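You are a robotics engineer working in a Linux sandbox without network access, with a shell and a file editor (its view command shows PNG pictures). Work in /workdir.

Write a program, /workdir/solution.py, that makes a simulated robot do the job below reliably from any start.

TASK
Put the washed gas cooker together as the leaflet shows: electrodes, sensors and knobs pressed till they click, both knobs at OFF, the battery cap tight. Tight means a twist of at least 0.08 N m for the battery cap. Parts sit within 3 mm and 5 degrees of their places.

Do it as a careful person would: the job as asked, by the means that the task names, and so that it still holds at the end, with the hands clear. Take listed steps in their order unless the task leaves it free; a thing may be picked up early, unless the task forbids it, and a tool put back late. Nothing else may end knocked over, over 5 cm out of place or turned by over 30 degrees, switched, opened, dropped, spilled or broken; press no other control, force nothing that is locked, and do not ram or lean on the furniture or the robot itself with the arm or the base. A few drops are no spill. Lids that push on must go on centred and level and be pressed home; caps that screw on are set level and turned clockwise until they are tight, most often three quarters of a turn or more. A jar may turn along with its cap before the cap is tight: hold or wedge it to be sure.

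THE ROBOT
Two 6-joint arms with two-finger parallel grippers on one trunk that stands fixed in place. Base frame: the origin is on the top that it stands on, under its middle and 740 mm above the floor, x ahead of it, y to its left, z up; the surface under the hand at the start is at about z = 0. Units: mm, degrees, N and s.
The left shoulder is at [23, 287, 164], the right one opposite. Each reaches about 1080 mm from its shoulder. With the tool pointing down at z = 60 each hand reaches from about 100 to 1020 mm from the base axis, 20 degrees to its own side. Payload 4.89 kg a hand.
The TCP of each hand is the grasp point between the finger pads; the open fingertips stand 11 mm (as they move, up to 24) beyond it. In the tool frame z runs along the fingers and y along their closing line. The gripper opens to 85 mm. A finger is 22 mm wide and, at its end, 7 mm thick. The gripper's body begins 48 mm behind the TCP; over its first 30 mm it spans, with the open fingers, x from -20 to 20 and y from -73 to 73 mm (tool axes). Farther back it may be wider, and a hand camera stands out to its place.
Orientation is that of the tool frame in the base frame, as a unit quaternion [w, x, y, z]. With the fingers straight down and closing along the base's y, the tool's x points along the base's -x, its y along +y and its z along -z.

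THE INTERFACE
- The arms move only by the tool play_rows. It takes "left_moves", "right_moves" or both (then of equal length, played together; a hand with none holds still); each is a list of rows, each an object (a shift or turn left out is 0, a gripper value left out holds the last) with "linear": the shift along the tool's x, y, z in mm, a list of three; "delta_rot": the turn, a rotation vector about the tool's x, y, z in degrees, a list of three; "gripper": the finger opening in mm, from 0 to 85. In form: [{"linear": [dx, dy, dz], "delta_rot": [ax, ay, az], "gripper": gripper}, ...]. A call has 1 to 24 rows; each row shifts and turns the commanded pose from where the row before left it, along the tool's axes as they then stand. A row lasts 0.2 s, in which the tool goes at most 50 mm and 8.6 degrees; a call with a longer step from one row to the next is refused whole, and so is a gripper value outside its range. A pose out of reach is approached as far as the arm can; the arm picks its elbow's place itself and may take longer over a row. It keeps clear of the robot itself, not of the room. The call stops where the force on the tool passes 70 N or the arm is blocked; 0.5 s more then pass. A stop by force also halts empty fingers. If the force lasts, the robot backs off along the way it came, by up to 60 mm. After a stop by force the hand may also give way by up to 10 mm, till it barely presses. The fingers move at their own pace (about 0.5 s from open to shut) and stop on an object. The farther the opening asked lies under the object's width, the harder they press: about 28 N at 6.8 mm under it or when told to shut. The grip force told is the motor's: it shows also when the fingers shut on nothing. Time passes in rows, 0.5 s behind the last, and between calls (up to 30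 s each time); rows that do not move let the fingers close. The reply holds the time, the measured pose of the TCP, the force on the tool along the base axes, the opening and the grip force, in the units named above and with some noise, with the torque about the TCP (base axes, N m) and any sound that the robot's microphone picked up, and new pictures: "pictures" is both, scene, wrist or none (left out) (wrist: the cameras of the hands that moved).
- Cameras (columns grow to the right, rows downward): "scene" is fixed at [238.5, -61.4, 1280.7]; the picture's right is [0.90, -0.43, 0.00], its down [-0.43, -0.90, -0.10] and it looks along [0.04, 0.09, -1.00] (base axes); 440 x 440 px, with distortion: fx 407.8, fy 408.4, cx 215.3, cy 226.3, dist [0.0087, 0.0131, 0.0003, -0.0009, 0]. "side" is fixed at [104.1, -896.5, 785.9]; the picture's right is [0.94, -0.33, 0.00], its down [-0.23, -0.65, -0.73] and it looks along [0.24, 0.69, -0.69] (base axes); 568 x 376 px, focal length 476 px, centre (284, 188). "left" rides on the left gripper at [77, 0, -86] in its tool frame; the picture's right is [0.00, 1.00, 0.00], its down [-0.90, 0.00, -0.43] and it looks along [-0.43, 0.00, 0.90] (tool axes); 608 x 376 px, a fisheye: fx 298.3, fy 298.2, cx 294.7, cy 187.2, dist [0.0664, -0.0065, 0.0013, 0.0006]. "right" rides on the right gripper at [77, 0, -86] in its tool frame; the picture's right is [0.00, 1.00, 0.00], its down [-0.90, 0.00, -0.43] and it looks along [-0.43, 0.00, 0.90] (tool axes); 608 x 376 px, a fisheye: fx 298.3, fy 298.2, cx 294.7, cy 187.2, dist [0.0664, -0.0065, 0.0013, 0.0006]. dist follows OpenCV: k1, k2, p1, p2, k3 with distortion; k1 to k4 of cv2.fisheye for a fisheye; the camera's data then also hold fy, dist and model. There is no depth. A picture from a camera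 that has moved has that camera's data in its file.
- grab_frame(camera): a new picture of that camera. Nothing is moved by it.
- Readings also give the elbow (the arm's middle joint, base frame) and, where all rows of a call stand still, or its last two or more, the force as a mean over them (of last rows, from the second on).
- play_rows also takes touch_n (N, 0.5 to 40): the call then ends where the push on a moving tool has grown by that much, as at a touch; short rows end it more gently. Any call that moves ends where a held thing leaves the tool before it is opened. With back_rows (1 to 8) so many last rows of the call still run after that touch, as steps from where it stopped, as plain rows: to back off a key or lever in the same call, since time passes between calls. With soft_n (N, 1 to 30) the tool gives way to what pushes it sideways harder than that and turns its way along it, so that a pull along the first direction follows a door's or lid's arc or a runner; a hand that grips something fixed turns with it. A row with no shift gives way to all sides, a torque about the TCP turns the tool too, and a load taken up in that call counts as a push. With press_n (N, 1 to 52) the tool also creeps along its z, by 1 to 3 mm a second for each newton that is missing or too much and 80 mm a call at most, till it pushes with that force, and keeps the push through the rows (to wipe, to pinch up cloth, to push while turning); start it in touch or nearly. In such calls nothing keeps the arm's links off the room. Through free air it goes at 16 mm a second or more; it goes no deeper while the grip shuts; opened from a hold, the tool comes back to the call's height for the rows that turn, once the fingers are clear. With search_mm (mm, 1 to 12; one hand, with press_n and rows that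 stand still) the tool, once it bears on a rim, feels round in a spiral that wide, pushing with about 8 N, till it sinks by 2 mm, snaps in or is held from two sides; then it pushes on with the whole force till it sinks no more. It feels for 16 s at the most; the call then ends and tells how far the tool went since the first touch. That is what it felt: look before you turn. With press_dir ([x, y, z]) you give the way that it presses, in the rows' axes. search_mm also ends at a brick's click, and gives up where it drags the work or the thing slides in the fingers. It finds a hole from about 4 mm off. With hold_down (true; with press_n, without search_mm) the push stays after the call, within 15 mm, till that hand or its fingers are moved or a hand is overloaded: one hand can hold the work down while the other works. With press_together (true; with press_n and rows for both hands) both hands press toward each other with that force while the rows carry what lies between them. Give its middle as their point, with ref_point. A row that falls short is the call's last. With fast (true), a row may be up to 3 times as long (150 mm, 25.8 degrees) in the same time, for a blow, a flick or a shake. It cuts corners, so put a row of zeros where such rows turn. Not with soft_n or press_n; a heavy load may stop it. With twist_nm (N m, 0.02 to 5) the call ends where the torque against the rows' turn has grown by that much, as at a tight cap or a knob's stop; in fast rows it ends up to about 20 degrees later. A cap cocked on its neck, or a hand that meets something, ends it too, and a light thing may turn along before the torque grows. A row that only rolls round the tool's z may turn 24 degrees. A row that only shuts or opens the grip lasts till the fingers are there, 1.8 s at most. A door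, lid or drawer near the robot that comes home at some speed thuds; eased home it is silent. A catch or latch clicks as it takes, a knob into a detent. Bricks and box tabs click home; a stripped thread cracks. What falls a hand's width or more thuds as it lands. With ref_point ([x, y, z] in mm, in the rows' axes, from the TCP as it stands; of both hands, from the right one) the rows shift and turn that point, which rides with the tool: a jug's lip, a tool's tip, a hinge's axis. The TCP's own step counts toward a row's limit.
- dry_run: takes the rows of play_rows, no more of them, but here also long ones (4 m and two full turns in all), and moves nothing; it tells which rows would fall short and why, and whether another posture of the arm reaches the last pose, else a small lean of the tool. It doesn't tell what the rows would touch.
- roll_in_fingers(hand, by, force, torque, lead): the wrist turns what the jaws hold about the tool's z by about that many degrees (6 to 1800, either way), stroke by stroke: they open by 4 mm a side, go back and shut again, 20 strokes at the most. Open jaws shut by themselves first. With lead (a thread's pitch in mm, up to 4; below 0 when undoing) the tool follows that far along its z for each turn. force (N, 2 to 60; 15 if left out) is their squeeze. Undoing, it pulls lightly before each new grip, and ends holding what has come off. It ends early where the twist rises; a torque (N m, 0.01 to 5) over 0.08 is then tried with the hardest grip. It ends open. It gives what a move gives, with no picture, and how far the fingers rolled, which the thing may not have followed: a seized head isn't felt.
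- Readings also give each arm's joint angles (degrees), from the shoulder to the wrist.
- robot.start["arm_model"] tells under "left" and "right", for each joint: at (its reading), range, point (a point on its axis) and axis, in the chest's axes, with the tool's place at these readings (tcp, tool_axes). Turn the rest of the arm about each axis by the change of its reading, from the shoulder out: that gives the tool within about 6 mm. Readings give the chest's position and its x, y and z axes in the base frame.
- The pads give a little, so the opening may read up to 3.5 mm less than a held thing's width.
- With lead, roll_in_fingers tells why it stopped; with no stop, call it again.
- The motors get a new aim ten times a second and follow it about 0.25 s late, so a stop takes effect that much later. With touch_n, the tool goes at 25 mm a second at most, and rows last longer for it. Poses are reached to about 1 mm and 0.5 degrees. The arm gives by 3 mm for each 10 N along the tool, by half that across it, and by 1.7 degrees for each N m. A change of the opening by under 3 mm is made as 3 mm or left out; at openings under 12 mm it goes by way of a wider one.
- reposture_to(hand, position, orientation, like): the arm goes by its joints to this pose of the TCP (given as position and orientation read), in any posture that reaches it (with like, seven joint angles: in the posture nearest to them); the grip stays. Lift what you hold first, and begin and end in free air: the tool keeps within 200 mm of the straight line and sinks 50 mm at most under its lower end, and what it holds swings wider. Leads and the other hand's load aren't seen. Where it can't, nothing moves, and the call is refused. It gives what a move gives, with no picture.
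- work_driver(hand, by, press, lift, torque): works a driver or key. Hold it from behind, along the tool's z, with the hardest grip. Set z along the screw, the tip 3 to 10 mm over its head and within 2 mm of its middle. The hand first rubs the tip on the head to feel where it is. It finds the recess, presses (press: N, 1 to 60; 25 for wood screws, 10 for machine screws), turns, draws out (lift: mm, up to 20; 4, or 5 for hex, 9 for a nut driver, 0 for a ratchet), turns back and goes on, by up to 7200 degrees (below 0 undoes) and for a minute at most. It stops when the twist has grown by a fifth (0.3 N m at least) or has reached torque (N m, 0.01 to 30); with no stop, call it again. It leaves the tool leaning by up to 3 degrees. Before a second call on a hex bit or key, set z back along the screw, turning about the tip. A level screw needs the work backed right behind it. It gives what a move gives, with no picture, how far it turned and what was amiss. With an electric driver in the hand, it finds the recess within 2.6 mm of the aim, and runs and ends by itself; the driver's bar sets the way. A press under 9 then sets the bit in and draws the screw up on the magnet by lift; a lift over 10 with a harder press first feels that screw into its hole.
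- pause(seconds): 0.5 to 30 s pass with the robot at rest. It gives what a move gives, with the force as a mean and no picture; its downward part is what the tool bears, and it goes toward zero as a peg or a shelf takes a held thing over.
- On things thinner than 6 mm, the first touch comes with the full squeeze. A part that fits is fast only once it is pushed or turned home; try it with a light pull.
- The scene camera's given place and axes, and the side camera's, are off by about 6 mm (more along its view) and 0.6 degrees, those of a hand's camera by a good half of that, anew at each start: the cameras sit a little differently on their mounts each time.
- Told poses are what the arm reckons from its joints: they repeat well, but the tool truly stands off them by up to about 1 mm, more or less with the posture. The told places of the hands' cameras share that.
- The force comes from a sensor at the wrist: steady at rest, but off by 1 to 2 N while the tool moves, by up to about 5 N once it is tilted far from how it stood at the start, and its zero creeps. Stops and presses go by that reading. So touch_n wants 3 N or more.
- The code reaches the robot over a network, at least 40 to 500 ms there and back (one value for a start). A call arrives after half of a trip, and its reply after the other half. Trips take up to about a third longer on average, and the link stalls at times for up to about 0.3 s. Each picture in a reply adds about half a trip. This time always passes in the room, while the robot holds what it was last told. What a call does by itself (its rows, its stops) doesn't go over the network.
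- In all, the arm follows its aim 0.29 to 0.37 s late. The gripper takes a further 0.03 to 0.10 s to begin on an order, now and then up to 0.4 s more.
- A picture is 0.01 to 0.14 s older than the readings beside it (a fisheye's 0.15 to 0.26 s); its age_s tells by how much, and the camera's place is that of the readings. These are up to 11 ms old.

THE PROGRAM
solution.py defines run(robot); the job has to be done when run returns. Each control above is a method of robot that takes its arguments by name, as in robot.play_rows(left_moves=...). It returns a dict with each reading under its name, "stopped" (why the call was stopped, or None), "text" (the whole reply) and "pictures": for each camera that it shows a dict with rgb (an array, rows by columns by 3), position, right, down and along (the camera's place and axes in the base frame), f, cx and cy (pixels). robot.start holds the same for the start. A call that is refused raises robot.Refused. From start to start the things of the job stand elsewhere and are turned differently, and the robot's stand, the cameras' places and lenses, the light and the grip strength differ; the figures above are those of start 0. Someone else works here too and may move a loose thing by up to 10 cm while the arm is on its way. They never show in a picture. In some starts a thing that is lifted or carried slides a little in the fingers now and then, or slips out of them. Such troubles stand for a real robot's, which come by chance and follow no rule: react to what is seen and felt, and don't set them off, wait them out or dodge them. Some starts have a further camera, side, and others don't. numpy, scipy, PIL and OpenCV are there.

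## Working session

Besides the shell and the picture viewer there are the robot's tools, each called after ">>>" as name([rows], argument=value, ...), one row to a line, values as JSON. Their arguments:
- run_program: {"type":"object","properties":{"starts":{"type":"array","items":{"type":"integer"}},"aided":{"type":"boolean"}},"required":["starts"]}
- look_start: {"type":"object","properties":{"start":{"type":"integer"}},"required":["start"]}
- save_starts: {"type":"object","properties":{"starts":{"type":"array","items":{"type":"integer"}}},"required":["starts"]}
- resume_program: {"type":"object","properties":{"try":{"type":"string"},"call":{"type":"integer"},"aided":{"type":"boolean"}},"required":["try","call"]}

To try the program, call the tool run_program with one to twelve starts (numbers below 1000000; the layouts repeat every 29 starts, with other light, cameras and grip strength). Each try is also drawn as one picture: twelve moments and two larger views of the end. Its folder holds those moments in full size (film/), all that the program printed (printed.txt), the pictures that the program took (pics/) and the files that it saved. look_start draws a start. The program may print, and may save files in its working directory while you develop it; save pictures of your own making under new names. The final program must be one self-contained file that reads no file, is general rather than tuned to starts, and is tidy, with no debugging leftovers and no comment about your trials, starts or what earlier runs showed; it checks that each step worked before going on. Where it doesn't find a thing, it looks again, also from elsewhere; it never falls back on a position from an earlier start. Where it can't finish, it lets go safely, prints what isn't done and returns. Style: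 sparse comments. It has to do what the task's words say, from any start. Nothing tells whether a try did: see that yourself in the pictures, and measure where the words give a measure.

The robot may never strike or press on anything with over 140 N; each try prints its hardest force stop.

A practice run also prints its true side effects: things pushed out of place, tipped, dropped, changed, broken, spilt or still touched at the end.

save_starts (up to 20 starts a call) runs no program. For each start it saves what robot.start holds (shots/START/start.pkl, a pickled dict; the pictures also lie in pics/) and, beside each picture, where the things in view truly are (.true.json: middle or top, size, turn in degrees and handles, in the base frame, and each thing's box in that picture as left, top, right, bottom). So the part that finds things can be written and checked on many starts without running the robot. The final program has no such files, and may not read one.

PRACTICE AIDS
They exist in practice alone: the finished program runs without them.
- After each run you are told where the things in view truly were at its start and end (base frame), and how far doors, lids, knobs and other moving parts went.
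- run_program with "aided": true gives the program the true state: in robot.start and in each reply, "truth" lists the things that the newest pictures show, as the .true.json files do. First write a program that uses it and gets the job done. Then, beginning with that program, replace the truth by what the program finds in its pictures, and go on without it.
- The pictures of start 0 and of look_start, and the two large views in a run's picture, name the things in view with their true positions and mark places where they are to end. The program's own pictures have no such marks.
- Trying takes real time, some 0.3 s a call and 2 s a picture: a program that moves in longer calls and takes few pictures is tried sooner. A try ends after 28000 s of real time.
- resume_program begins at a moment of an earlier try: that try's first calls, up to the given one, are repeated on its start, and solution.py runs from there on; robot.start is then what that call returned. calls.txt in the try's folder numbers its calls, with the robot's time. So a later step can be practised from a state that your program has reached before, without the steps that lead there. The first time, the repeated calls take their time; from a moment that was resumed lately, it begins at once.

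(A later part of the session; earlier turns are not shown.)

```bash
cd /workdir && cat src/j_job.py
```

```text
# ---------------------------------------------------------------- the job

class Job:
    def __init__(self, robot):
        self.bench = Bench(robot)
        self.scout, self.planner = Tracker(self.bench), Planner(self.bench)
        self.plan, self.balked = None, False

    def assemble(self):
        self.scout.get_bearings()
        for seat in self.bench.seats:
            self.fill(seat)

    def fill(self, seat):
        self.planner.margin = Planner.MARGIN
        for attempt in range(24):
            self.bench.robot.mark(self, seat, attempt)  #D
            try:
                self.recover()
                if self.confirm(seat):
                    return
                self.plan = self.choose(seat)
                if self.look_closely():
                    self.take()
                    self.put(seat) if self.plan.direct else self.set_down()
            except (Trouble, self.bench.robot.Refused) as trouble:
                print(f'{seat.kind.name}: {trouble}')
            if self.scout.fruitless >= 3:
                break
        raise Trouble(f'the {seat.kind.name} could not be fitted')

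    def confirm(self, seat):
        """Whether a part sits in the seat as it should; one that has not clicked yet is pushed home first."""
        goal = self.bench.cooker @ seat.pose
        for thing in self.bench.loose:
            if thing.kind is seat.kind and thing.sits_at(goal):
                if thing.kind.clicks and not thing.fast and not thing.pushed:
                    self.push_home(thing)
                if thing.fast or not (thing.kind.clicks or thing.kind is BATTERY_CAP):
                    thing.pose, thing.seated, seat.thing = goal, True, thing
                    return True
        return False

    def leave(self):
        """Puts down what the hands hold and takes them out of the way."""
        with suppress(Trouble, self.bench.robot.Refused):
            self.recover()
        for hand in self.bench.hands if self.bench.cooker is not None else ():
            with suppress(Trouble, self.bench.robot.Refused):
                self.bench.park(hand)

    def choose(self, seat):
        """Plans for the handiest part of the seat's kind; one that has strayed onto the cooker comes first."""
        bench, planner = self.bench, self.planner
        goal = bench.cooker @ seat.pose
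        things = [thing for thing in bench.loose if thing.kind is seat.kind]
        if not things:
            self.scout.search_everywhere(seat.kind)
            raise Trouble('it had to be sought')
        things = [thing for thing in things if bench.over_cooker(thing.middle)] or things
        right_way_up = [thing for thing in things if not thing.overturned]
        plans = list(filter(None, (planner.direct(thing, goal) for thing in right_way_up if not thing.perched)))
        if all(plan.cost > 36 for plan in plans):
            plans += filter(None, (planner.by_way_of_table(thing, goal) for thing in right_way_up))
        for way in planner.turning_over, planner.clearing:
            plans = plans or list(filter(None, map(way, things)))
        if not plans:
            planner.margin = max(planner.margin - 0.7, -1.5)  # the fingers feel their way down, so they may graze
            self.scout.seek_again(things[0], mistaken=things[0].score < 0.55)
            raise Trouble('there is no room to grip it')
        plan = min(plans, key=lambda plan: plan.cost + 12 * (not plan.direct)).adopt()
        print('  plan', 'direct' if plan.direct else 'shift', plan.hand.side, np.round(plan.thing.middle), 'tilt', round(tilt_of(plan.thing.pose)), round(plan.hold.cost, 1), round(plan.hold.width), plan.hold.back, np.round(rotvec_of(plan.start @ plan.hold.pose)), round(plan.cost, 1), np.round(plan.end[:3, 3]), round(tilt_of(plan.end)))  #D
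        return plan

    def recover(self):
        """Empties the hands after a step that failed."""
        for hand in self.bench.hands:
            thing = hand.held
            if thing and hand.lost:
                thing.pose = hand.wake @ hand.in_hand
                hand.carry(None)
                print('  LOST at', np.round(thing.middle))  #D
                if hand.width > 1.5:
                    hand.grip(hand.width + 8)
                hand.straight(shift(z=np.clip(150 - hand.aim[2, 3], 1, 40)) @ hand.aim)
                self.scout.hunt(thing)
            elif thing:
                self.plan.end = self.planner.somewhere(self.plan)
                self.set_down()

    # ------------------------------------------------------------ taking a part

    def look_closely(self):
        """Measures where the part is and leaves the open hand before it; tells whether the plan still holds."""
        thing, hand, hold = self.plan.thing, self.plan.hand, self.plan.hold
        kind, back = thing.kind, hold.pose @ shift(z=-hold.back)
        self.bench.park(hand.other)
        view = thing.lying and self.scout.look_down_on(hand, thing.middle, thing.pose @ back)
        view = view or self.bench.travel(hand, thing.pose @ back, hold.opening, look=True)
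        view = view if self.bench.over_cooker(thing.middle, 20) else self.scout.of_table(view)
        if thing.lying:
            T, met = self.scout.spot(thing, view)
        else:
            T, met, _ = refine([view], thing.edges, thing.pose, (3, 3, 0, 0, 0, 10 * (kind is PAN_SUPPORT)),
                               (8, 5, 3, 2, 1.5, 1.5))
        if kind is KNOB and self.plan.direct:
            T, seen = line_up_knob(view, T)
            print('  line', round(seen, 2))  #D
            met *= seen > 0.4
        print('  look', np.round(T[:3, 3], 1), np.round(gap(T, thing.pose), 1), met and round(met, 2), np.round(judge.last[0], 2) if thing.lying else '', thing.doubted)  #D
        if (met or 0) > (0.3 if thing.lying else 0.4):
            thing.pose = T
        elif not thing.doubted:
            self.scout.seek_again(thing)
            for other in self.bench.loose:
                other.doubted |= other.kind is kind and norm(other.middle - thing.middle) < 4
            return False
        if gap(thing.pose, self.plan.start)[1] > 15 or np.isinf(self.planner.ease(hand, thing, hold, [thing.pose])[0]):
            return False
        if thing.lying:
            self.bench.travel(hand, thing.pose @ back, hold.opening)
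        return True

    def take(self):
        thing, hand, hold = self.plan.thing, self.plan.hand, self.plan.hold
        G = thing.pose @ hold.pose
        self.reach_down(G)
        hand.grip(0)
        print('  shut', np.round((inverse(G) @ hand.pose)[:3, 3], 1), hand.force, hand.width)  #D
        hand.carry(thing, shift(*-(inverse(G) @ hand.pose)[:3, 3] * [1, 0, 1]) @ inverse(hold.carrying.pose))
        if hand.lost:
            self.let_go()
            self.scout.seek_again(thing, mistaken=True)
            raise Trouble('it is not in the hand')
        hanging, resting = (apply(T, thing.kind.corners())[:, 2].min() for T in (hand.pose @ hand.in_hand, thing.pose))
        thing.fast = self.holds_fast(50 + max(resting - hanging - 15, 0))
        if thing.fast and thing.kind is BATTERY_CAP:
            thing.fast = False
            self.unscrew(1800)
        if thing.fast or hand.declined:
            hand.play(line(hand.aim, G, 3), touch_n=4)
            self.let_go()
            raise Trouble('it holds fast where it is' if thing.fast else 'the arm cannot lift it from there')

    def holds_fast(self, rise):
        """Lifts the gripped part gently; tells whether it would not come."""
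        hand = self.plan.hand
        start = hand.aim
        for _ in range(2):
            hand.straight(shift(z=rise) @ start, 5, touch_n=10)
            print('  lifted', hand.force, hand.width, round(hand.pose[2, 3] - start[2, 3]))  #D
            hand.check_grip()
            if hand.declined or hand.pose[2, 3] > start[2, 3] + 10:
                return False
        return True

    def reach_down(self, G):
        thing, hand, hold = self.plan.thing, self.plan.hand, self.plan.hold
        if thing.lying:
            hand.straight(shift(z=14) @ G, 12)
            hand.play(line(hand.aim, shift(z=-1 if thing.perched else -4) @ G, 1.2), touch_n=3)
        else:
            hand.straight(G @ shift(z=-min(thing.kind.shape.height + 8, 30, hold.back)))
            hand.play(line(hand.aim, G, 5), touch_n=5)
        print('  at', np.round((inverse(G) @ hand.pose)[:3, 3], 1), hand.force)  #D
        if gap(G, hand.pose)[0] > 4.5:
            hand.straight(G @ shift(z=-hold.back))
            self.scout.seek_again(thing, mistaken=True)
            raise Trouble('the fingers met something')
        growth = fingertip(hold.width) - fingertip(hold.opening)
        if thing.lying and growth > 0.8:
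            hand.play([hand.aim @ shift(z=-growth)])

    def let_go(self, **options):
        hand, hold = self.plan.hand, self.plan.hold
        hand.carry(None)
        hand.grip(hold.carrying.opening)
        return hand.straight(hand.aim @ shift(z=-hold.back), **options)

    def check_hold(self, view):
        """Measures how the part sits in the fingers: it may have slid down in them."""
        hand, kind = self.plan.hand, self.plan.thing.kind
        hand.check_grip()
        T = hand.pose @ hand.in_hand
        if isinstance(kind, SpillRing):
            return self.check_hang(view)
        firm, met, _ = refine([view], kind.edges, T, (1.5, 0.5, 0.5, 0, 0, 0) if kind in PINS else (
            0.8, 0.8, 0.5, 0, 0, 2 * (kind is PAN_SUPPORT)))
        slid, met_slid = max((refine([view], kind.edges, shift(z=-drop) @ T, (0.5, 0.5, 1.5, 0, 0, 0))[:2]
                              for drop in (3, 6)), key=lambda found: found[1])
        print('  in hand', np.round((inverse(T) @ firm)[:3, 3], 1), round(met, 2), 'slid', np.round((inverse(T) @ slid)[:3, 3], 1), round(met_slid, 2), hand.width)  #D
        if met_slid > met + 0.15 and slid[2, 3] < T[2, 3] - 1.5:
            firm, met = slid, met_slid
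        T = firm if met > 0.4 else T
        if kind is KNOB:
            turned, seen = line_up_knob(view, T)
            print('  line in hand', round(gap(T, turned)[1], 1), round(seen, 2))  #D
            T = turned if seen > 0.6 and gap(T, turned)[1] < 25 else T
        hand.in_hand = inverse(hand.pose) @ T

    def check_hang(self, view):
        """A spill ring may droop; it swings level again when it is set down."""
        hand, kind = self.plan.hand, self.plan.thing.kind
        pivot = shift(z=fingertip(5) - 5)

        def pose_of(x):
            return hand.pose @ pivot @ frame(x[:3], x[3:]) @ inverse(pivot) @ hand.in_hand

        x, met, _ = max((fit([view], kind.edges, pose_of, (0, 0, slid, droop, 0, 0), (1, 0.4, 2, 6, 4, 3))
                         for slid in (0, 4) for droop in (-5, 0, 5)), key=lambda found: found[1])
        print('  hang', np.round(x, 1), round(met, 2), hand.width)  #D
        if met > 0.45:
            hand.in_hand = shift(*x[:3]) @ hand.in_hand

    def set_down(self):
        hand, thing = self.plan.hand, self.plan.thing
        P = self.plan.end @ inverse(hand.in_hand)
        self.bench.travel(hand, shift(z=45) @ P)
        if not hand.lost:
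            hand.straight(shift(z=thing.kind.shape.radius * thing.lying + 10) @ P, 12)
            hand.play(line(hand.aim, shift(z=-3) @ P, 1.5), touch_n=3)
        print('  set down', np.round((hand.pose - P)[:3, 3], 1), hand.force, hand.width)  #D
        hand.check_grip()
        was_askew = thing.perched and not thing.lying
        thing.pose, thing.doubted = self.plan.end, False
        self.let_go()
        if was_askew or thing.perched:
            self.scout.hunt(thing)

    # ------------------------------------------------------------ fitting a part

    def local_cooker(self, hand, view):
        """The cooker's pose as this hand sees it from here; it may have shifted under a push."""
        bench = self.bench
        view = bench.uncovered(view, hand, bench.cooker)
        C, met, seen = refine([view], cooker_edges, bench.cooker, (1, 1, 0.5, 0.05, 0.05, 0.2), (3, 2, 1.5, 1.5))
        print('  cooker', np.round((C - bench.cooker)[:3, 3], 1), np.round(rotvec_of(inverse(bench.cooker) @ C), 2), round(met, 2), round(seen, 2))  #D
        if met < 0.5:
            wide, better, _ = refine([view], cooker_edges, bench.cooker, (5, 5, 0, 0, 0, 2), (12, 8, 5, 3, 2, 1.5, 1.5))
            C, met = (wide, better) if better > met + 0.15 else (C, met)
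        if met < 0.3:
            stance = inverse(bench.cooker) @ hand.aim
            self.scout.calibrate(hand)
            bench.travel(hand, bench.cooker @ stance)
            return bench.cooker
        if gap(C, bench.cooker)[0] > 2.5:
            bench.move_cooker(upright(*C[:2, 3], bench.cooker[2, 3], heading_of(C[:3, 0])))
            print('  COOKER MOVED')  #D
        return C

    def put(self, seat):
        bench, hand, kind, thing = self.bench, self.plan.hand, seat.kind, self.plan.thing
        place = inverse(bench.cooker) @ self.plan.end
        for _ in range(3):
            view = bench.travel(hand, shift(z=kind.entry + 22) @ bench.cooker @ place @ inverse(hand.in_hand), look=True)
            self.check_hold(view)
            C = self.local_cooker(hand, view)
            if self.lower(C @ place):
                break
            hand.straight(shift(z=kind.entry + 15) @ hand.aim, 6)
        else:
            raise Trouble('it does not go home')
        thing.fast, thing.pushed = hand.clicked or kind is BATTERY_CAP, False
        if kind is KNOB:
            self.turn_to_off(C @ place)
        thing.pose = bench.cooker @ place
        view = hand.view(self.let_go(rest=2, pictures='wrist'))
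        C = self.local_cooker(hand, view)
        T, met, _ = refine([view], kind.edges, C @ place, (1, 1, 1, 0, 0, 3 * (kind is PAN_SUPPORT)))
        _, met_askew, _ = refine([view], kind.edges, C @ place, (2, 2, 2, 6, 6, 0))
        D = inverse(C @ place) @ (line_up_knob(view, T)[0] if kind is KNOB else T)  #D
        print('  seated', np.round(D[:3, 3], 1), np.round(rotvec_of(D), 1), round(met, 2), round(met_askew, 2))  #D
        looks_right = met > max(0.6 if kind is PAN_SUPPORT else 0.45, met_askew - 0.18)
        sure = thing.fast or kind is BATTERY  # the battery can go that deep nowhere else
        if not sure and (self.balked or not looks_right or not Thing(kind, T).sits_at(C @ place)):
            self.scout.hunt(thing, keep=True)

    def lower(self, goal):
        """Lowers the held part into its seat and presses it; tells whether it is in."""
        hand, kind = self.plan.hand, self.plan.thing.kind

        def short():
            hand.check_grip()
            return (hand.pose @ hand.in_hand)[2, 3] - goal[2, 3]

        def say(what): print('  ' + what, np.round((hand.pose @ hand.in_hand - goal)[:3, 3], 1), hand.force, hand.width, hand.clicked)  #D
        P = goal @ inverse(hand.in_hand)
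        hand.exactly(shift(z=kind.entry + 4) @ P, step=10)
        hand.clicked = self.balked = False
        hand.play(line(hand.aim, shift(z=-4) @ P, 2 if kind.entry < 20 else 4), touch_n=4)
        say('down')  #D
        if short() > 3 and kind in PINS:
            hand.press(kind.push, search_mm=4)
        else:
            hand.press(kind.push)
        say('pressed')  #D
        allowed = 8.5 if kind is BATTERY_CAP else 3
        if kind.clicks and hand.clicked:
            return True
        if kind in PINS:
            return short() < 5.5 and self.seen_at(goal)
        self.balked = short() > allowed
        if self.balked:
            self.check_hold(hand.view())
        if short() > allowed:
            hand.press(max(kind.push, 9), search_mm=3)
            say('searched')  #D
        return short() < allowed and (kind is not BATTERY_CAP or self.screw())

    def turn_to_off(self, goal):
        """Turns a knob that has gone on a little askew until its line points at OFF."""
        hand = self.plan.hand
        for _ in range(2):
            T, seen = line_up_knob(hand.view(), goal)
            error = heading_of((inverse(goal) @ T)[:3, 0])
            print('  off by', round(error, 1), round(seen, 2))  #D
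            if seen < 0.7 or not 2.8 < abs(error) < 30:
                return
            hand.play(line(hand.aim, goal @ turn(Z, -error) @ inverse(goal) @ hand.aim, 2, 2), twist_nm=0.4)

    def seen_at(self, goal):
        """A pin may slide up in the fingers beside its hole, so the hand's height alone does not tell."""
        hand, kind = self.plan.hand, self.plan.thing.kind
        T, met, _ = refine([hand.view()], kind.edges, shift(z=1) @ goal, (1, 1, 1, 2, 2, 0))
        print('  seen at', np.round((T - goal)[:3, 3], 1), round(met, 2))  #D
        return met > 0.35 and Thing(kind, T).sits_at(goal)

    def push_home(self, thing):
        """Presses on a part's top with the end of one of the shut fingers until it clicks."""
        thing.pushed = True
        top = shift(z=thing.kind.shape.height)
        holds = [Hold(top @ facing(0, lean) @ shift(y=3.5 * (thing.kind in PINS), z=-fingertip(0)), 0, 0, abs(lean))
                 for lean in (0, 8, -8)]
        for plan in self.planner.picks(thing, None, holds, 1):
            hand = plan.hand
            self.bench.park(hand.other)
            view = self.bench.travel(hand, shift(z=30) @ plan.start @ plan.hold.pose, 0, look=True)
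            place = inverse(self.bench.cooker) @ plan.start @ plan.hold.pose
            P = self.local_cooker(hand, view) @ place
            hand.exactly(shift(z=8) @ P, step=10)
            hand.clicked = False
            hand.play(line(hand.aim, shift(z=-4) @ P, 1.5), touch_n=4)
            print('  on top', np.round((hand.pose - P)[:3, 3], 1), hand.force)  #D
            for force in (32, 45):
                if not hand.clicked:
                    hand.press(force)
                    print('  pushed', np.round((hand.pose - P)[:3, 3], 1), hand.force, hand.clicked)  #D
            thing.fast = hand.clicked
            hand.straight(shift(z=35) @ hand.pose, 12)

    def screw(self):
        """Turns the cap until it is tight; one that jams early sits askew, and is undone again."""
        hand, turned = self.plan.hand, 0
        for _ in range(6):
            reply = hand.roll(by=720, torque=0.18, lead=1.5)
            print('  rolled', np.round(hand.pose[2, 3], 1), reply.get('fingers rolled'), reply['stopped'])  #D
            hand.check_grip()
            turned += abs(reply['fingers rolled'])
            if reply['stopped'] and abs(reply['fingers rolled']) < 15:
                if turned > 270 and 'twist' in reply['stopped']:
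                    return True
                break
        self.unscrew(turned + 360)
        return False

    def unscrew(self, angle):
        hand = self.plan.hand
        hand.roll(by=-min(angle, 1800), torque=0.6, lead=-1.5)
        hand.grip(0)
        hand.check_grip()


def run(robot):
    robot = Spy(robot)  #D
    job = Job(robot)
    robot.attach(job)  #D
    try:
        job.assemble()
    except (Trouble, robot.Refused) as trouble:
        left = [seat.kind.name for seat in job.bench.seats if not seat.thing]
        print(f'Stopped, as {trouble}. Not fitted: {", ".join(left)}.')
    job.leave()
    robot.finish(job)  #D
```

```bash
cd /workdir && cat src/hh_track.py src/h_scout.py
```

```text
# ---------------------------------------------------------------- parts that have gone astray

class Tracker(Scout):
    """Finds a part again that was moved or has fallen, and may lie any way up, on the table or on the cooker."""
    LEAD, FALLEN, PLAIN = 0.17, 0.35, 0.52
    fruitless = 0

    def seek_again(self, thing, mistaken=False):
        bench = self.bench
        if mistaken:
            self.mistaken.append(copy.copy(thing))
        if bench.over_cooker(thing.middle) or thing.perched or thing.overturned:
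            return self.hunt(thing)
        lacking = bench.missing().count(thing.kind)
        bench.things.remove(thing)
        self.search(thing.middle)
        if bench.missing().count(thing.kind) > lacking:
            self.examine(thing.kind, thing.middle)

    def hunt(self, thing, keep=False):
        self.bench.things.remove(thing)
        if not self.examine(thing.kind, thing.middle):
            self.bench.add(thing) if keep else self.comb(thing.kind, thing.middle, 330)

    def search_everywhere(self, kind):
        """Each search that fails makes the next one less choosy."""
        self.search()
        if not any(thing.kind is kind for thing in self.bench.loose):
            if not self.comb(kind, self.bench.cooker[:3, 3], 1500):
                self.fruitless += 1
                self.mistaken.clear()

    def comb(self, kind, centre, radius):
        """Looks over the table round a point, then over the cooker; tells whether the part turned up."""
        bench, cells, views = self.bench, self.table_cells(), []
        cells = cells[norm((cells - centre)[:, :2]) < radius]
        wanted = np.ones(len(cells))
        for hand in sorted(bench.ready_hands, key=lambda hand: hand.parked):
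            views += self.look_over(hand, cells, wanted, 200, 3)
        bench.robot.note_hunt(self, 'comb', kind, centre, len(views))  #D
        tiles = np.unique(((cells - centre)[:, :2] / 240).round(), axis=0) * 240 + centre[:2]
        leads = [lead for tile in tiles for lead in self.fallen(kind, views, tile, on_cooker=False)]
        halves = [apply(bench.cooker, burner.centre * Y) for burner in BURNERS]
        return self.follow_up(leads, views, 4) or any(
            self.examine(kind, half) for half in halves if norm((half - centre)[:2]) < radius)

    def examine(self, kind, spot):
        """Looks at a spot from all sides; tells whether the part lies about there."""
        views = self.look_round(spot)
        self.bench.robot.note_hunt(self, 'examine', kind, spot, len(views))  #D
        leads = self.fallen(kind, views, spot[:2])
        if leads and leads[0].score > self.PLAIN and norm((leads[0].middle - spot)[:2]) < 80:
            self.bench.add(leads[0])
            return True
        return self.follow_up(leads, views, 2)

    def follow_up(self, leads, views, count):
        """Takes more pictures of the likeliest leads, and settles for the best if they bear it out."""
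        spots, found = [], []
        for lead in sorted(leads, key=lambda lead: -lead.score):
            if len(spots) < count and lead.score > self.LEAD and all(norm(lead.middle - spot) > 30 for spot in spots):
                spots.append(lead.middle)
                views = views + self.look_round(lead.middle, 45)
                self.bench.robot.note_hunt(self, 'verify', lead.kind, lead.middle, len(views))  #D
                found += self.fallen(lead.kind, views, lead.middle[:2], 30)[:1]
                if found and found[-1].score > self.PLAIN:
                    break
        best = max(found, key=lambda thing: thing.score, default=None)
        if best and best.score > self.FALLEN - 0.05 * self.fruitless:
            self.bench.add(best)
            return True
        return False

    def look_round(self, spot, turned=0):
        bench, views = self.bench, []
        height = 185 if bench.over_cooker(spot, 60) else 150
        hands = sorted(bench.ready_hands, key=lambda hand: hand.parked)
        for extra, hand in itertools.product((turned, turned + 45, turned + 22), hands):
            sides = heading_of(hand.arm.base - spot) + extra + np.array([-135, -45, 45, 135])
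            for side in sides if len(views) < 3 else ():
                options = bench.reachable(hand, [
                    shift(*(spot + compass(side) * away + compass(side + twist) * 77)[:2], height + rise)
                    @ facing(side + twist) for rise in (0, 45, 90) for away in (100, 55, 10, 150, 200)
                    for twist in (180, 150, 210, 115, 245)[:3 + 2 * (away < 150)]])
                with suppress(Trouble):
                    bench.park(hand.other)
                    views += [bench.travel(hand, T, 85, look=True) for T, _ in options[:1]]
        return views

    def unexplained(self, view):
        """The view without the edges of all that is known to be there."""
        bench, whole, view = self.bench, view, view.without()
        view.whole = whole
        known = [(bench.cooker, cooker_edges), (bench.cooker @ shift(z=-PLATE_HEIGHT), lambda eye: PLATE_RIM[
            np.sum(np.cross(PLATE_RIM[:, 3:], Z) * (eye - PLATE_RIM[:, :3]), 1) < 0])]
        for T, edges in known + [(thing.pose, thing.edges) for thing in bench.things]:
            rows = moved(T, edges(apply(inverse(T), view.eye)))
            ends = [view.project(rows[:, :3] + half * rows[:, 3:]) for half in (-2.5, 2.5)]
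            cv2.polylines(view.free, np.stack(ends, 1).round().astype(np.int32), False, 0, 3)
        return view

    def relief(self, xy, reach):
        """How high whatever is known reaches, within some way of each point of a chart."""
        bench, pitch = self.bench, xy[1, 0, 0] - xy[0, 0, 0]
        heights = np.float32(PLATE_HEIGHT) * bench.over_cooker(xy, reach)
        for x, y, _, radius, top in sorted(bench.posts().tolist(), key=lambda post: post[4]):
            column, row = np.int32(([x, y] - xy[0, 0]) / pitch).tolist()[::-1]
            heights = np.maximum(heights, cv2.circle(0 * heights, (column, row), int((radius + reach) / pitch), top, -1))
        return heights

    def vacancies(self, kind):
        return [self.bench.cooker @ seat.pose for seat in self.bench.seats if seat.kind is kind and not seat.thing]

    def fallen(self, kind, views, spot, reach=130, on_cooker=True):
        """Guesses at where the part lies round a spot, the best first."""
        bench, found, size = self.bench, [], max(kind.shape.radius, kind.shape.height / 2)
        views = [view for view in views if norm(view.eye[:2] - spot) < 400]
        for view in views:
            view.wood = self.wood_in(view)
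        views = [self.unexplained(view) for view in views]
        wide = size > 40  # such a part may hang over the cooker's edge
        floors = (0, (0, 8, 16, 28, 40) if wide else (0, 8, 16)), (PLATE_HEIGHT, (0, 6, 14, 22, 32, 40))
        for floor, rises in floors[:1 + on_cooker]:
            def allowed(xy, props):
                local = bench.on_plate(xy)
                behind = (local[..., 0] > PLATE[0, 0] + size * wide) & (np.abs(local[..., 1]) < 250)
                there = bench.over_cooker(xy) if floor else ~bench.over_cooker(xy, -size * wide) & ~behind
                propped = self.relief(xy, size + 3) >= floor + np.reshape(props, (-1, 1, 1))
                return (np.abs(xy - spot).max(-1) < reach) & there & propped

            some = views if floor or wide else [view.without(apply(bench.cooker, PLATE)) for view in views]
            search = Search(some, spot - reach - size - 10, spot + reach + size + 10, floor + np.arange(2, 170, 4))
            poses = [T for T in (self.vacancies(kind) if floor else self.racked(kind)) if norm(T[:2, 3] - spot) < reach]
            for tilt, attitudes in kind.tumblings().items() if some else ():
                restings = [shift(z=floor + rise) @ T for rise in rises for T in attitudes]
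                props = [max(rise - 3, 3 * (0 < tilt < 90)) for rise in rises for _ in attitudes]
                poses += search.candidates(kind, restings, lambda xy: allowed(xy, props), {0: 6, 90: 10}.get(tilt, 3))
            found += [(self.weigh(Thing(kind, T), some), some) for T in poses]
        found.sort(key=lambda pair: -pair[0].score)
        found = sorted((self.weigh(thing, some, 14) if i < 2 and thing.score > 0.15 else thing
                        for i, (thing, some) in enumerate(found)), key=lambda thing: -thing.score)
        for t in found[:3]: print('  fallen?', np.round(t.middle), 'tilt', round(tilt_of(t.pose)), round(t.score, 2), getattr(t, 'why', ''))  #D
        return found

    def footing(self, thing):
        """Less than 1 if the part could not rest so: if it floats, overhangs its props, or sinks into them."""
        bench, points = self.bench, apply(thing.pose, thing.kind.surface())
        room = Room(bench.posts(), [bench.body()], MAST, 0)
        gaps, sunk = (room.clearance(np.column_stack([points - drop * Z, 0 * points[:, 0]])[:, None]) for drop in (0, 3))
        floating = gaps[(sunk < gaps - 1) | (gaps < -2)].min(initial=7)
        props = cv2.convexHull(points[gaps < max(gaps.min(), 0) + 2.5, :2].astype(np.float32))
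        overhang = -cv2.pointPolygonTest(props, tuple(thing.middle[:2]), True)
        nested = (any(gap(T, thing.pose)[0] < 15 for T in self.vacancies(thing.kind))
                  or any(max(gap(T, thing.pose)[0] * 3, tilt_of(thing.pose)) < 9 for T in self.racked(thing.kind)))
        thing.feet = gaps.min(), overhang, nested  #D
        balanced = thing.kind in PINS and not thing.lying and not nested
        return (np.interp(gaps.min(), (-8, -3.5), (1 if nested else 0.4, 1)) * np.interp(floating, (2.5, 7), (1, 0.3))
                * np.interp(overhang, (4, 12), (1, 0.5)) * 0.75 ** balanced)

    @staticmethod
    def evidence(thing, views):
        """How well the views bear a part out, all of them: one alone is easily deceived."""
        met, seen = np.transpose([agreement(view, thing.kind.edges, thing.pose) for view in views])
        weights = np.minimum(seen, 0.6) + 1e-3
        colour = np.average([colour_match(thing.kind, thing.pose, view.whole) for view in views], weights=weights)
        met = np.exp(np.average(np.log(met + 0.03), weights=weights)) - 0.03
        thing.why = [met, weights.sum(), colour]  #D
        return met * min(weights.sum() / 2, 1) ** 0.4 * (0.15 + 0.85 * colour) ** 0.4

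    def weigh(self, thing, views, shakes=0):
        """Fits a part in all six degrees of freedom, either way up, and scores it. Shaking gets it out of a fit
        that is only nearly right."""
        kind, views, rng = thing.kind, best_views(thing, views, 8, 0.1, 0.12), self.bench.rng
        centre, loose = shift(z=kind.shape.height / 2), np.array([3, 3, 3, 12, 12, 0.001 if kind.round else 10])
        if len(views) < 2:
            return replace(thing, score=0)

        def nudged(T, x):
            return T @ centre @ frame(x[:3], x[3:]) @ inverse(centre)

        def fitted(T, spans=(4, 3, 2, 1.5, 1.5)):
            return nudged(T, fit(views, kind.edges, lambda x: nudged(T, x), np.zeros(6), loose, spans)[0])

        def rated(T):
            guess = Thing(kind, T)
            guess.score = self.evidence(guess, views) * self.footing(guess) * self.credit(guess)
            stem = np.mean([stem_contrast(view, T) for view in views]) if kind in PINS and guess.lying else 0
            guess.why = np.round([*guess.why, *guess.feet, stem], 2)  #D
            return guess.score * (0.9 if guess.overturned else 1) * (1 + 1.5 * min(stem, 0.5)), rng.uniform(), guess

        rough = fitted(thing.pose, (18, 14, 12, 9, 7, 5, 4, 3)[4 * (kind.shape.radius < 40):])
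        best = max(rated(fitted(T)) for T in kind.alikes(rough))
        for shake in rng.normal(0, 1, (shakes, 6)) * loose * np.repeat([0.6, min(0.5, 20 / kind.shape.radius)], 3):
            starts = kind.alikes(best[2].pose)[:2]
            best = max(best, rated(fitted(nudged(starts[rng.integers(len(starts))], shake))))
        guess = best[2]
        guess.pose = self.at_rest(guess)
        if kind is KNOB and tilt_of(guess.pose) < 30:
            guess.pose = line_up_knob(views[0].whole, guess.pose)[0]
        return guess

    @staticmethod
    def at_rest(thing):
        """The pose set level if it is nearly so, and down on the table or the plate if it nearly touches it."""
        kind, axis = thing.kind, thing.pose[:3, 2]
        tilt = tilt_of(thing.pose)
        tilt = next((level for level in (0, 90, 180) if abs(tilt - level) < 5), tilt)
        spin = turn(Z, 180) if kind.round else np.eye(4)
        T = turn(Z, heading_of(axis)) @ turn(Y, tilt) @ spin
        if not kind.round:
            T = T @ turn(Z, heading_of((inverse(T) @ thing.pose)[:3, 0]))
        T = shift(*thing.middle) @ T @ shift(z=-kind.shape.height / 2)
        lowest = wrap(apply(T, kind.corners())[:, 2].min(), PLATE_HEIGHT)
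        return shift(z=-lowest) @ T if abs(lowest) < 2.5 else T


# ---------------------------------------------------------------- looking round

class Scout:
    """Finds the cooker and the parts with the hands' cameras."""
    FOUND, SURE = 0.3, 0.45

    def __init__(self, bench):
        self.bench = bench
        self.mistaken = []

    def get_bearings(self):
        bench, start = self.bench, self.bench.robot.start
        views = [hand.view(start) for hand in bench.hands]
        for name in {'scene', 'side'} & set(start['pictures']):
            views.append(View(start['pictures'][name]))
            views[-1].hide_robot(np.vstack([hand.balls() for hand in bench.hands]))
        bench.cooker = find_cooker(views, (300, -600), (620, 700), 4)
        cells, views = self.table_cells(), []
        wanted = np.ones(len(cells))
        for hand, least in zip(self.nearest_first(bench.hands, bench.cooker[:3, 3]), (18, 5)):
            bench.park(hand.other)
            self.calibrate(hand) or self.calibrate(hand, 30)
            if hand.calibrated:
                views += self.look_over(hand, cells, wanted, 225, least)
        if not bench.ready_hands:
            raise Trouble('the cooker is not to be seen')
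        self.identify(views, cells)
        for thing in bench.loose:
            if thing.score < self.SURE and thing in bench.things:
                bench.things.remove(thing)
                self.search(thing.middle, 50, views)
        if bench.missing():
            self.search()

    @staticmethod
    def nearest_first(hands, point):
        return sorted(hands, key=lambda hand: norm(hand.arm.base - point))

    def calibrate(self, hand, twist=0):
        """Looks at the cooker from three sides to learn its place and, the first time, how the hand's camera sits."""
        bench, views = self.bench, []
        middle = bench.cooker[:3, 3]
        toward = compass(heading_of(hand.arm.base - middle))
        for yaw in np.array([90, 0, -90]) + twist:
            poses = bench.reachable(hand, [shift(*(middle + toward * d)[:2], 225) @ facing(yaw + t)
                                           for d in range(20, 270, 60) for t in (0, 20, -20)])
            if poses:
                with suppress(Trouble):
                    views.append(bench.travel(hand, poses[0][0], look=True))
        if len(views) < 3:
            return False
        C = find_cooker(views, middle[:2] - 110, middle[:2] + 110, 2)
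        views = [bench.uncovered(view, hand, C) for view in views]

        def prepare(x):
            for view in views:
                view.remount(x[4:])

        loose = np.r_[5, 5, 0.4, 2, np.array([3, 3, 4, 0.4, 0.4, 0.4]) * (0.01 if hand.calibrated else 1)]
        x, met, seen = fit(views, cooker_edges, lambda x: C @ upright(*x[:4]), np.r_[np.zeros(4), hand.mount], loose,
                           (10, 8, 6, 4, 3, 2, 2, 1.5), prepare)
        print('calibrated', hand.side, np.round((C @ upright(*x[:4]))[:3, 3], 1), np.round(x[4:], 2), round(met, 2), round(seen, 2))  #D
        if met > 0.45:
            bench.move_cooker(C @ upright(*x[:4]))
            hand.mount, hand.calibrated = x[4:], True
        return met > 0.45

    def table_cells(self):
        bench = self.bench
        cells = Chart((10, -600), (780, 601), 25).points(5).reshape(-1, 3) + bench.cooker[1, 3] * Y
        local = bench.on_plate(cells)
        free = (np.abs(local[:, 1]) > 220) | (local[:, 0] < -140)
        for x, y, radius in [(*hand.arm.base[:2], 85) for hand in bench.hands] + [(0, 0, 50)]:
            free &= norm(cells[:, :2] - [x, y]) > radius
        return cells[free]

    def look_over(self, hand, cells, wanted, height, least):
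        """Takes pictures as long as one shows enough of the cells that are still wanted."""
        bench, views = self.bench, []
        low, high = cells.min(0) - bench.rng.uniform(0, 80, 3), cells.max(0) + 80
        options = bench.reachable(hand, [
            shift(x, y, height) @ facing(yaw) for x in np.arange(low[0], high[0], 80)
            for y in np.arange(low[1], high[1], 80) for yaw in range(0, 360, 45)])
        if not options or wanted.sum() < least:
            return views
        blank = View(bench.robot.start['pictures'][hand.side], hand.first_pose)
        blank.hide_fingers(85)
        covers = np.array([sharpness(blank.eye, spots).clip(0, 1) * blank.shows(spots) for spots in (
            apply(blank.tool @ inverse(T), cells) for T, _ in options)])
        while True:
            gains = covers @ wanted / (1 + np.abs(np.array([q for _, q in options]) - hand.joints).max(1) / 300)
            i = gains.argmax()
            if gains[i] < least:
                return views
            covers[i] = 0
            with suppress(Trouble):
                bench.park(hand.other)
                view = bench.travel(hand, options[i][0], 85, look=True)
                views.append(view)
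                wanted *= 1 - 0.9 * sharpness(view.eye, cells).clip(0, 1) * self.of_table(view).shows(cells)

    def of_table(self, view):
        return view.without(apply(self.bench.cooker, BODY))

    def wood_in(self, view):
        return tone_of(self.of_table(view), self.table_cells())

    def search(self, near=None, radius=150, earlier=()):
        """Looks afresh round a point, or over the whole table."""
        cells, views = self.table_cells(), list(earlier)
        if near is not None:
            cells = cells[norm(cells[:, :2] - near[:2]) < radius]
        wanted = np.ones(len(cells))
        if len(cells):
            for hand in sorted(self.bench.ready_hands, key=lambda hand: hand.parked):
                views += self.look_over(hand, cells, wanted, *((200, 5) if near is None else (170, 2)))
            self.identify(views, cells)

    def look_down_on(self, hand, point, T):
        """A picture from right above a point, taken with the hand as near to the pose T as may be."""
        options = self.bench.reachable(hand, [
            shift(*point + compass(yaw) * 60 + height * Z) @ facing(yaw, lean) for height in (65, 100, 140)
            for yaw in range(0, 360, 20) for lean in (0, -20)])
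        if not options:
            return None
        costs = [np.abs(q - hand.arm.joints(T)).max() + 2 * P[2, 3] - 500 * (P[2, 2] < -0.99) for P, q in options]
        return self.bench.travel(hand, options[np.argmin(costs)][0], look=True)

    def spot(self, thing, view):
        """Where a picture shows a lying part that may have rolled or turned a little; and how well."""
        kind, middle, view.wood = thing.kind, thing.middle, self.wood_in(view)
        restings = [shift(z=middle[2] - kind.shape.radius) @ T for T in kind.restings()[:24]]
        poses = Search([view], middle[:2] - 60, middle[:2] + 60).candidates(
            kind, restings, lambda xy: norm(xy - middle[:2]) < 12, 1)
        return max((judge(Thing(kind, T), [view]) for T in [thing.pose] + poses), key=lambda found: found[1] or 0)

    def vacant(self, xy):
        bench = self.bench
        local = bench.on_plate(xy)
        free = (np.abs(local[..., 1]) > PLATE[0, 1] + 2) | (local[..., 0] < -PLATE[0, 0] - 2)
        free &= np.abs(xy[..., 1] - bench.cooker[1, 3]) < 595
        for x, y, bore, radius, _ in [post for t in bench.loose for post in t.kind.posts(t.pose)]:
            window = np.ix_(np.abs(xy[:, 0, 0] - x) < radius, np.abs(xy[0, :, 1] - y) < radius)
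            away = norm(xy[window] - [x, y])
            free[window] &= (away > radius) | (away < bore)
        return free

    def racked(self, kind):
        """The poses in which a part may stand in the rack."""
        holes = [(0, 0, 4)] if kind is BATTERY else [(0, y, 9) for y in RACK_HOLES if kind in PINS]
        return [host.pose @ shift(*hole) for host in self.bench.loose if host.kind is RACK for hole in holes]

    def perches(self, kind, views):
        """Where a slim part may be if it is not on the table: in the rack, or lying on another part."""
        poses = self.racked(kind)
        for host in self.bench.loose:
            if kind in PINS and host.kind not in (*PINS, BATTERY, KNOB) and host.kind.shape.bore < 30:
                corners = apply(host.pose, host.kind.hull())
                search = Search(views, corners.min(0)[:2] - 30, corners.max(0)[:2] + 30)
                restings = [shift(z=corners[:, 2].max()) @ T for T in kind.restings()]
                poses += search.candidates(kind, restings, lambda xy: host.kind.bears(host.pose, xy), 2)
        return poses

    def identify(self, views, cells):
        """Forgets the things that have left their places, and seeks all that are missing."""
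        bench, views = self.bench, [self.of_table(view) for view in views]
        low, high = cells.min(0)[:2] - 40, cells.max(0)[:2] + 40
        for thing in bench.loose:
            if norm((cells - thing.middle)[:, :2]).min() < 30 and (judge(thing, views)[1] or 1) < 0.15:
                print('  gone', thing.kind.name, np.round(thing.middle), judge(thing, views)[1])  #D
                bench.things.remove(thing)
        self.seek([kind for kind in bench.missing() if not isinstance(kind, Rod)], views, Search(views, low, high))
        self.seek([kind for kind in bench.missing() if kind is BATTERY], views, Search(views, low, high))
        known = [apply(thing.pose, piece) for thing in bench.loose for piece in thing.kind.pieces()]
        self.seek([kind for kind in bench.missing() if kind in PINS], views,
                  Search([view.without(*known) for view in views], low, high))
        print('  missing', [k.name for k in bench.missing()], len(views))  #D

    def seek(self, wanted, views, search):
        """Shares the spots where something seems to be among the wanted kinds, so that they fit best in all."""
        sites = []
        for kind in dict.fromkeys(wanted):
            for T in search.candidates(kind, kind.restings(), self.vacant, 10 if kind in PINS else 6):
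                self.note_site(sites, Thing(kind, T), search.views, 0.7 if kind is BATTERY and tilt_of(T) > 45 else 1)
            for T in self.perches(kind, views) if isinstance(kind, Rod) else []:
                self.note_site(sites, Thing(kind, T), views, 0.9 if tilt_of(T) > 45 else 1.05)
        scores = np.array([[site[kind].score if kind in site else 0 for site in sites] for kind in wanted], ndmin=2)
        for i, j in zip(*linear_sum_assignment(scores, maximize=True)):
            if scores[i, j] > 0:
                self.bench.add(sites[j][wanted[i]])
                t = self.bench.things[-1]; print('  found', t.kind.name, np.round(t.middle), round(heading_of(t.pose[:3, 2 * t.lying])), round(t.score, 2))  #D

    def credit(self, thing):
        """A guess counts for less where the hand has gone for such a part in vain."""
        return 0.8 ** sum(other.kind is thing.kind and thing.beside(other) for other in self.mistaken)

    def note_site(self, sites, thing, views, trust):
        """A site holds, for each kind of part, the best guess at one spot."""
        thing.pose, score = judge(thing, views)
        thing.score = trust * (score or 0) * self.credit(thing)
        if thing.score > self.FOUND and not any(thing.beside(t) for t in self.bench.loose if isinstance(t.kind, Rod)):
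            site = next((site for site in sites if any(map(thing.beside, site.values()))), None)
            if site is None:
                sites.append({thing.kind: thing})
            elif thing.kind not in site or thing.score > site[thing.kind].score:
                site[thing.kind] = thing
```

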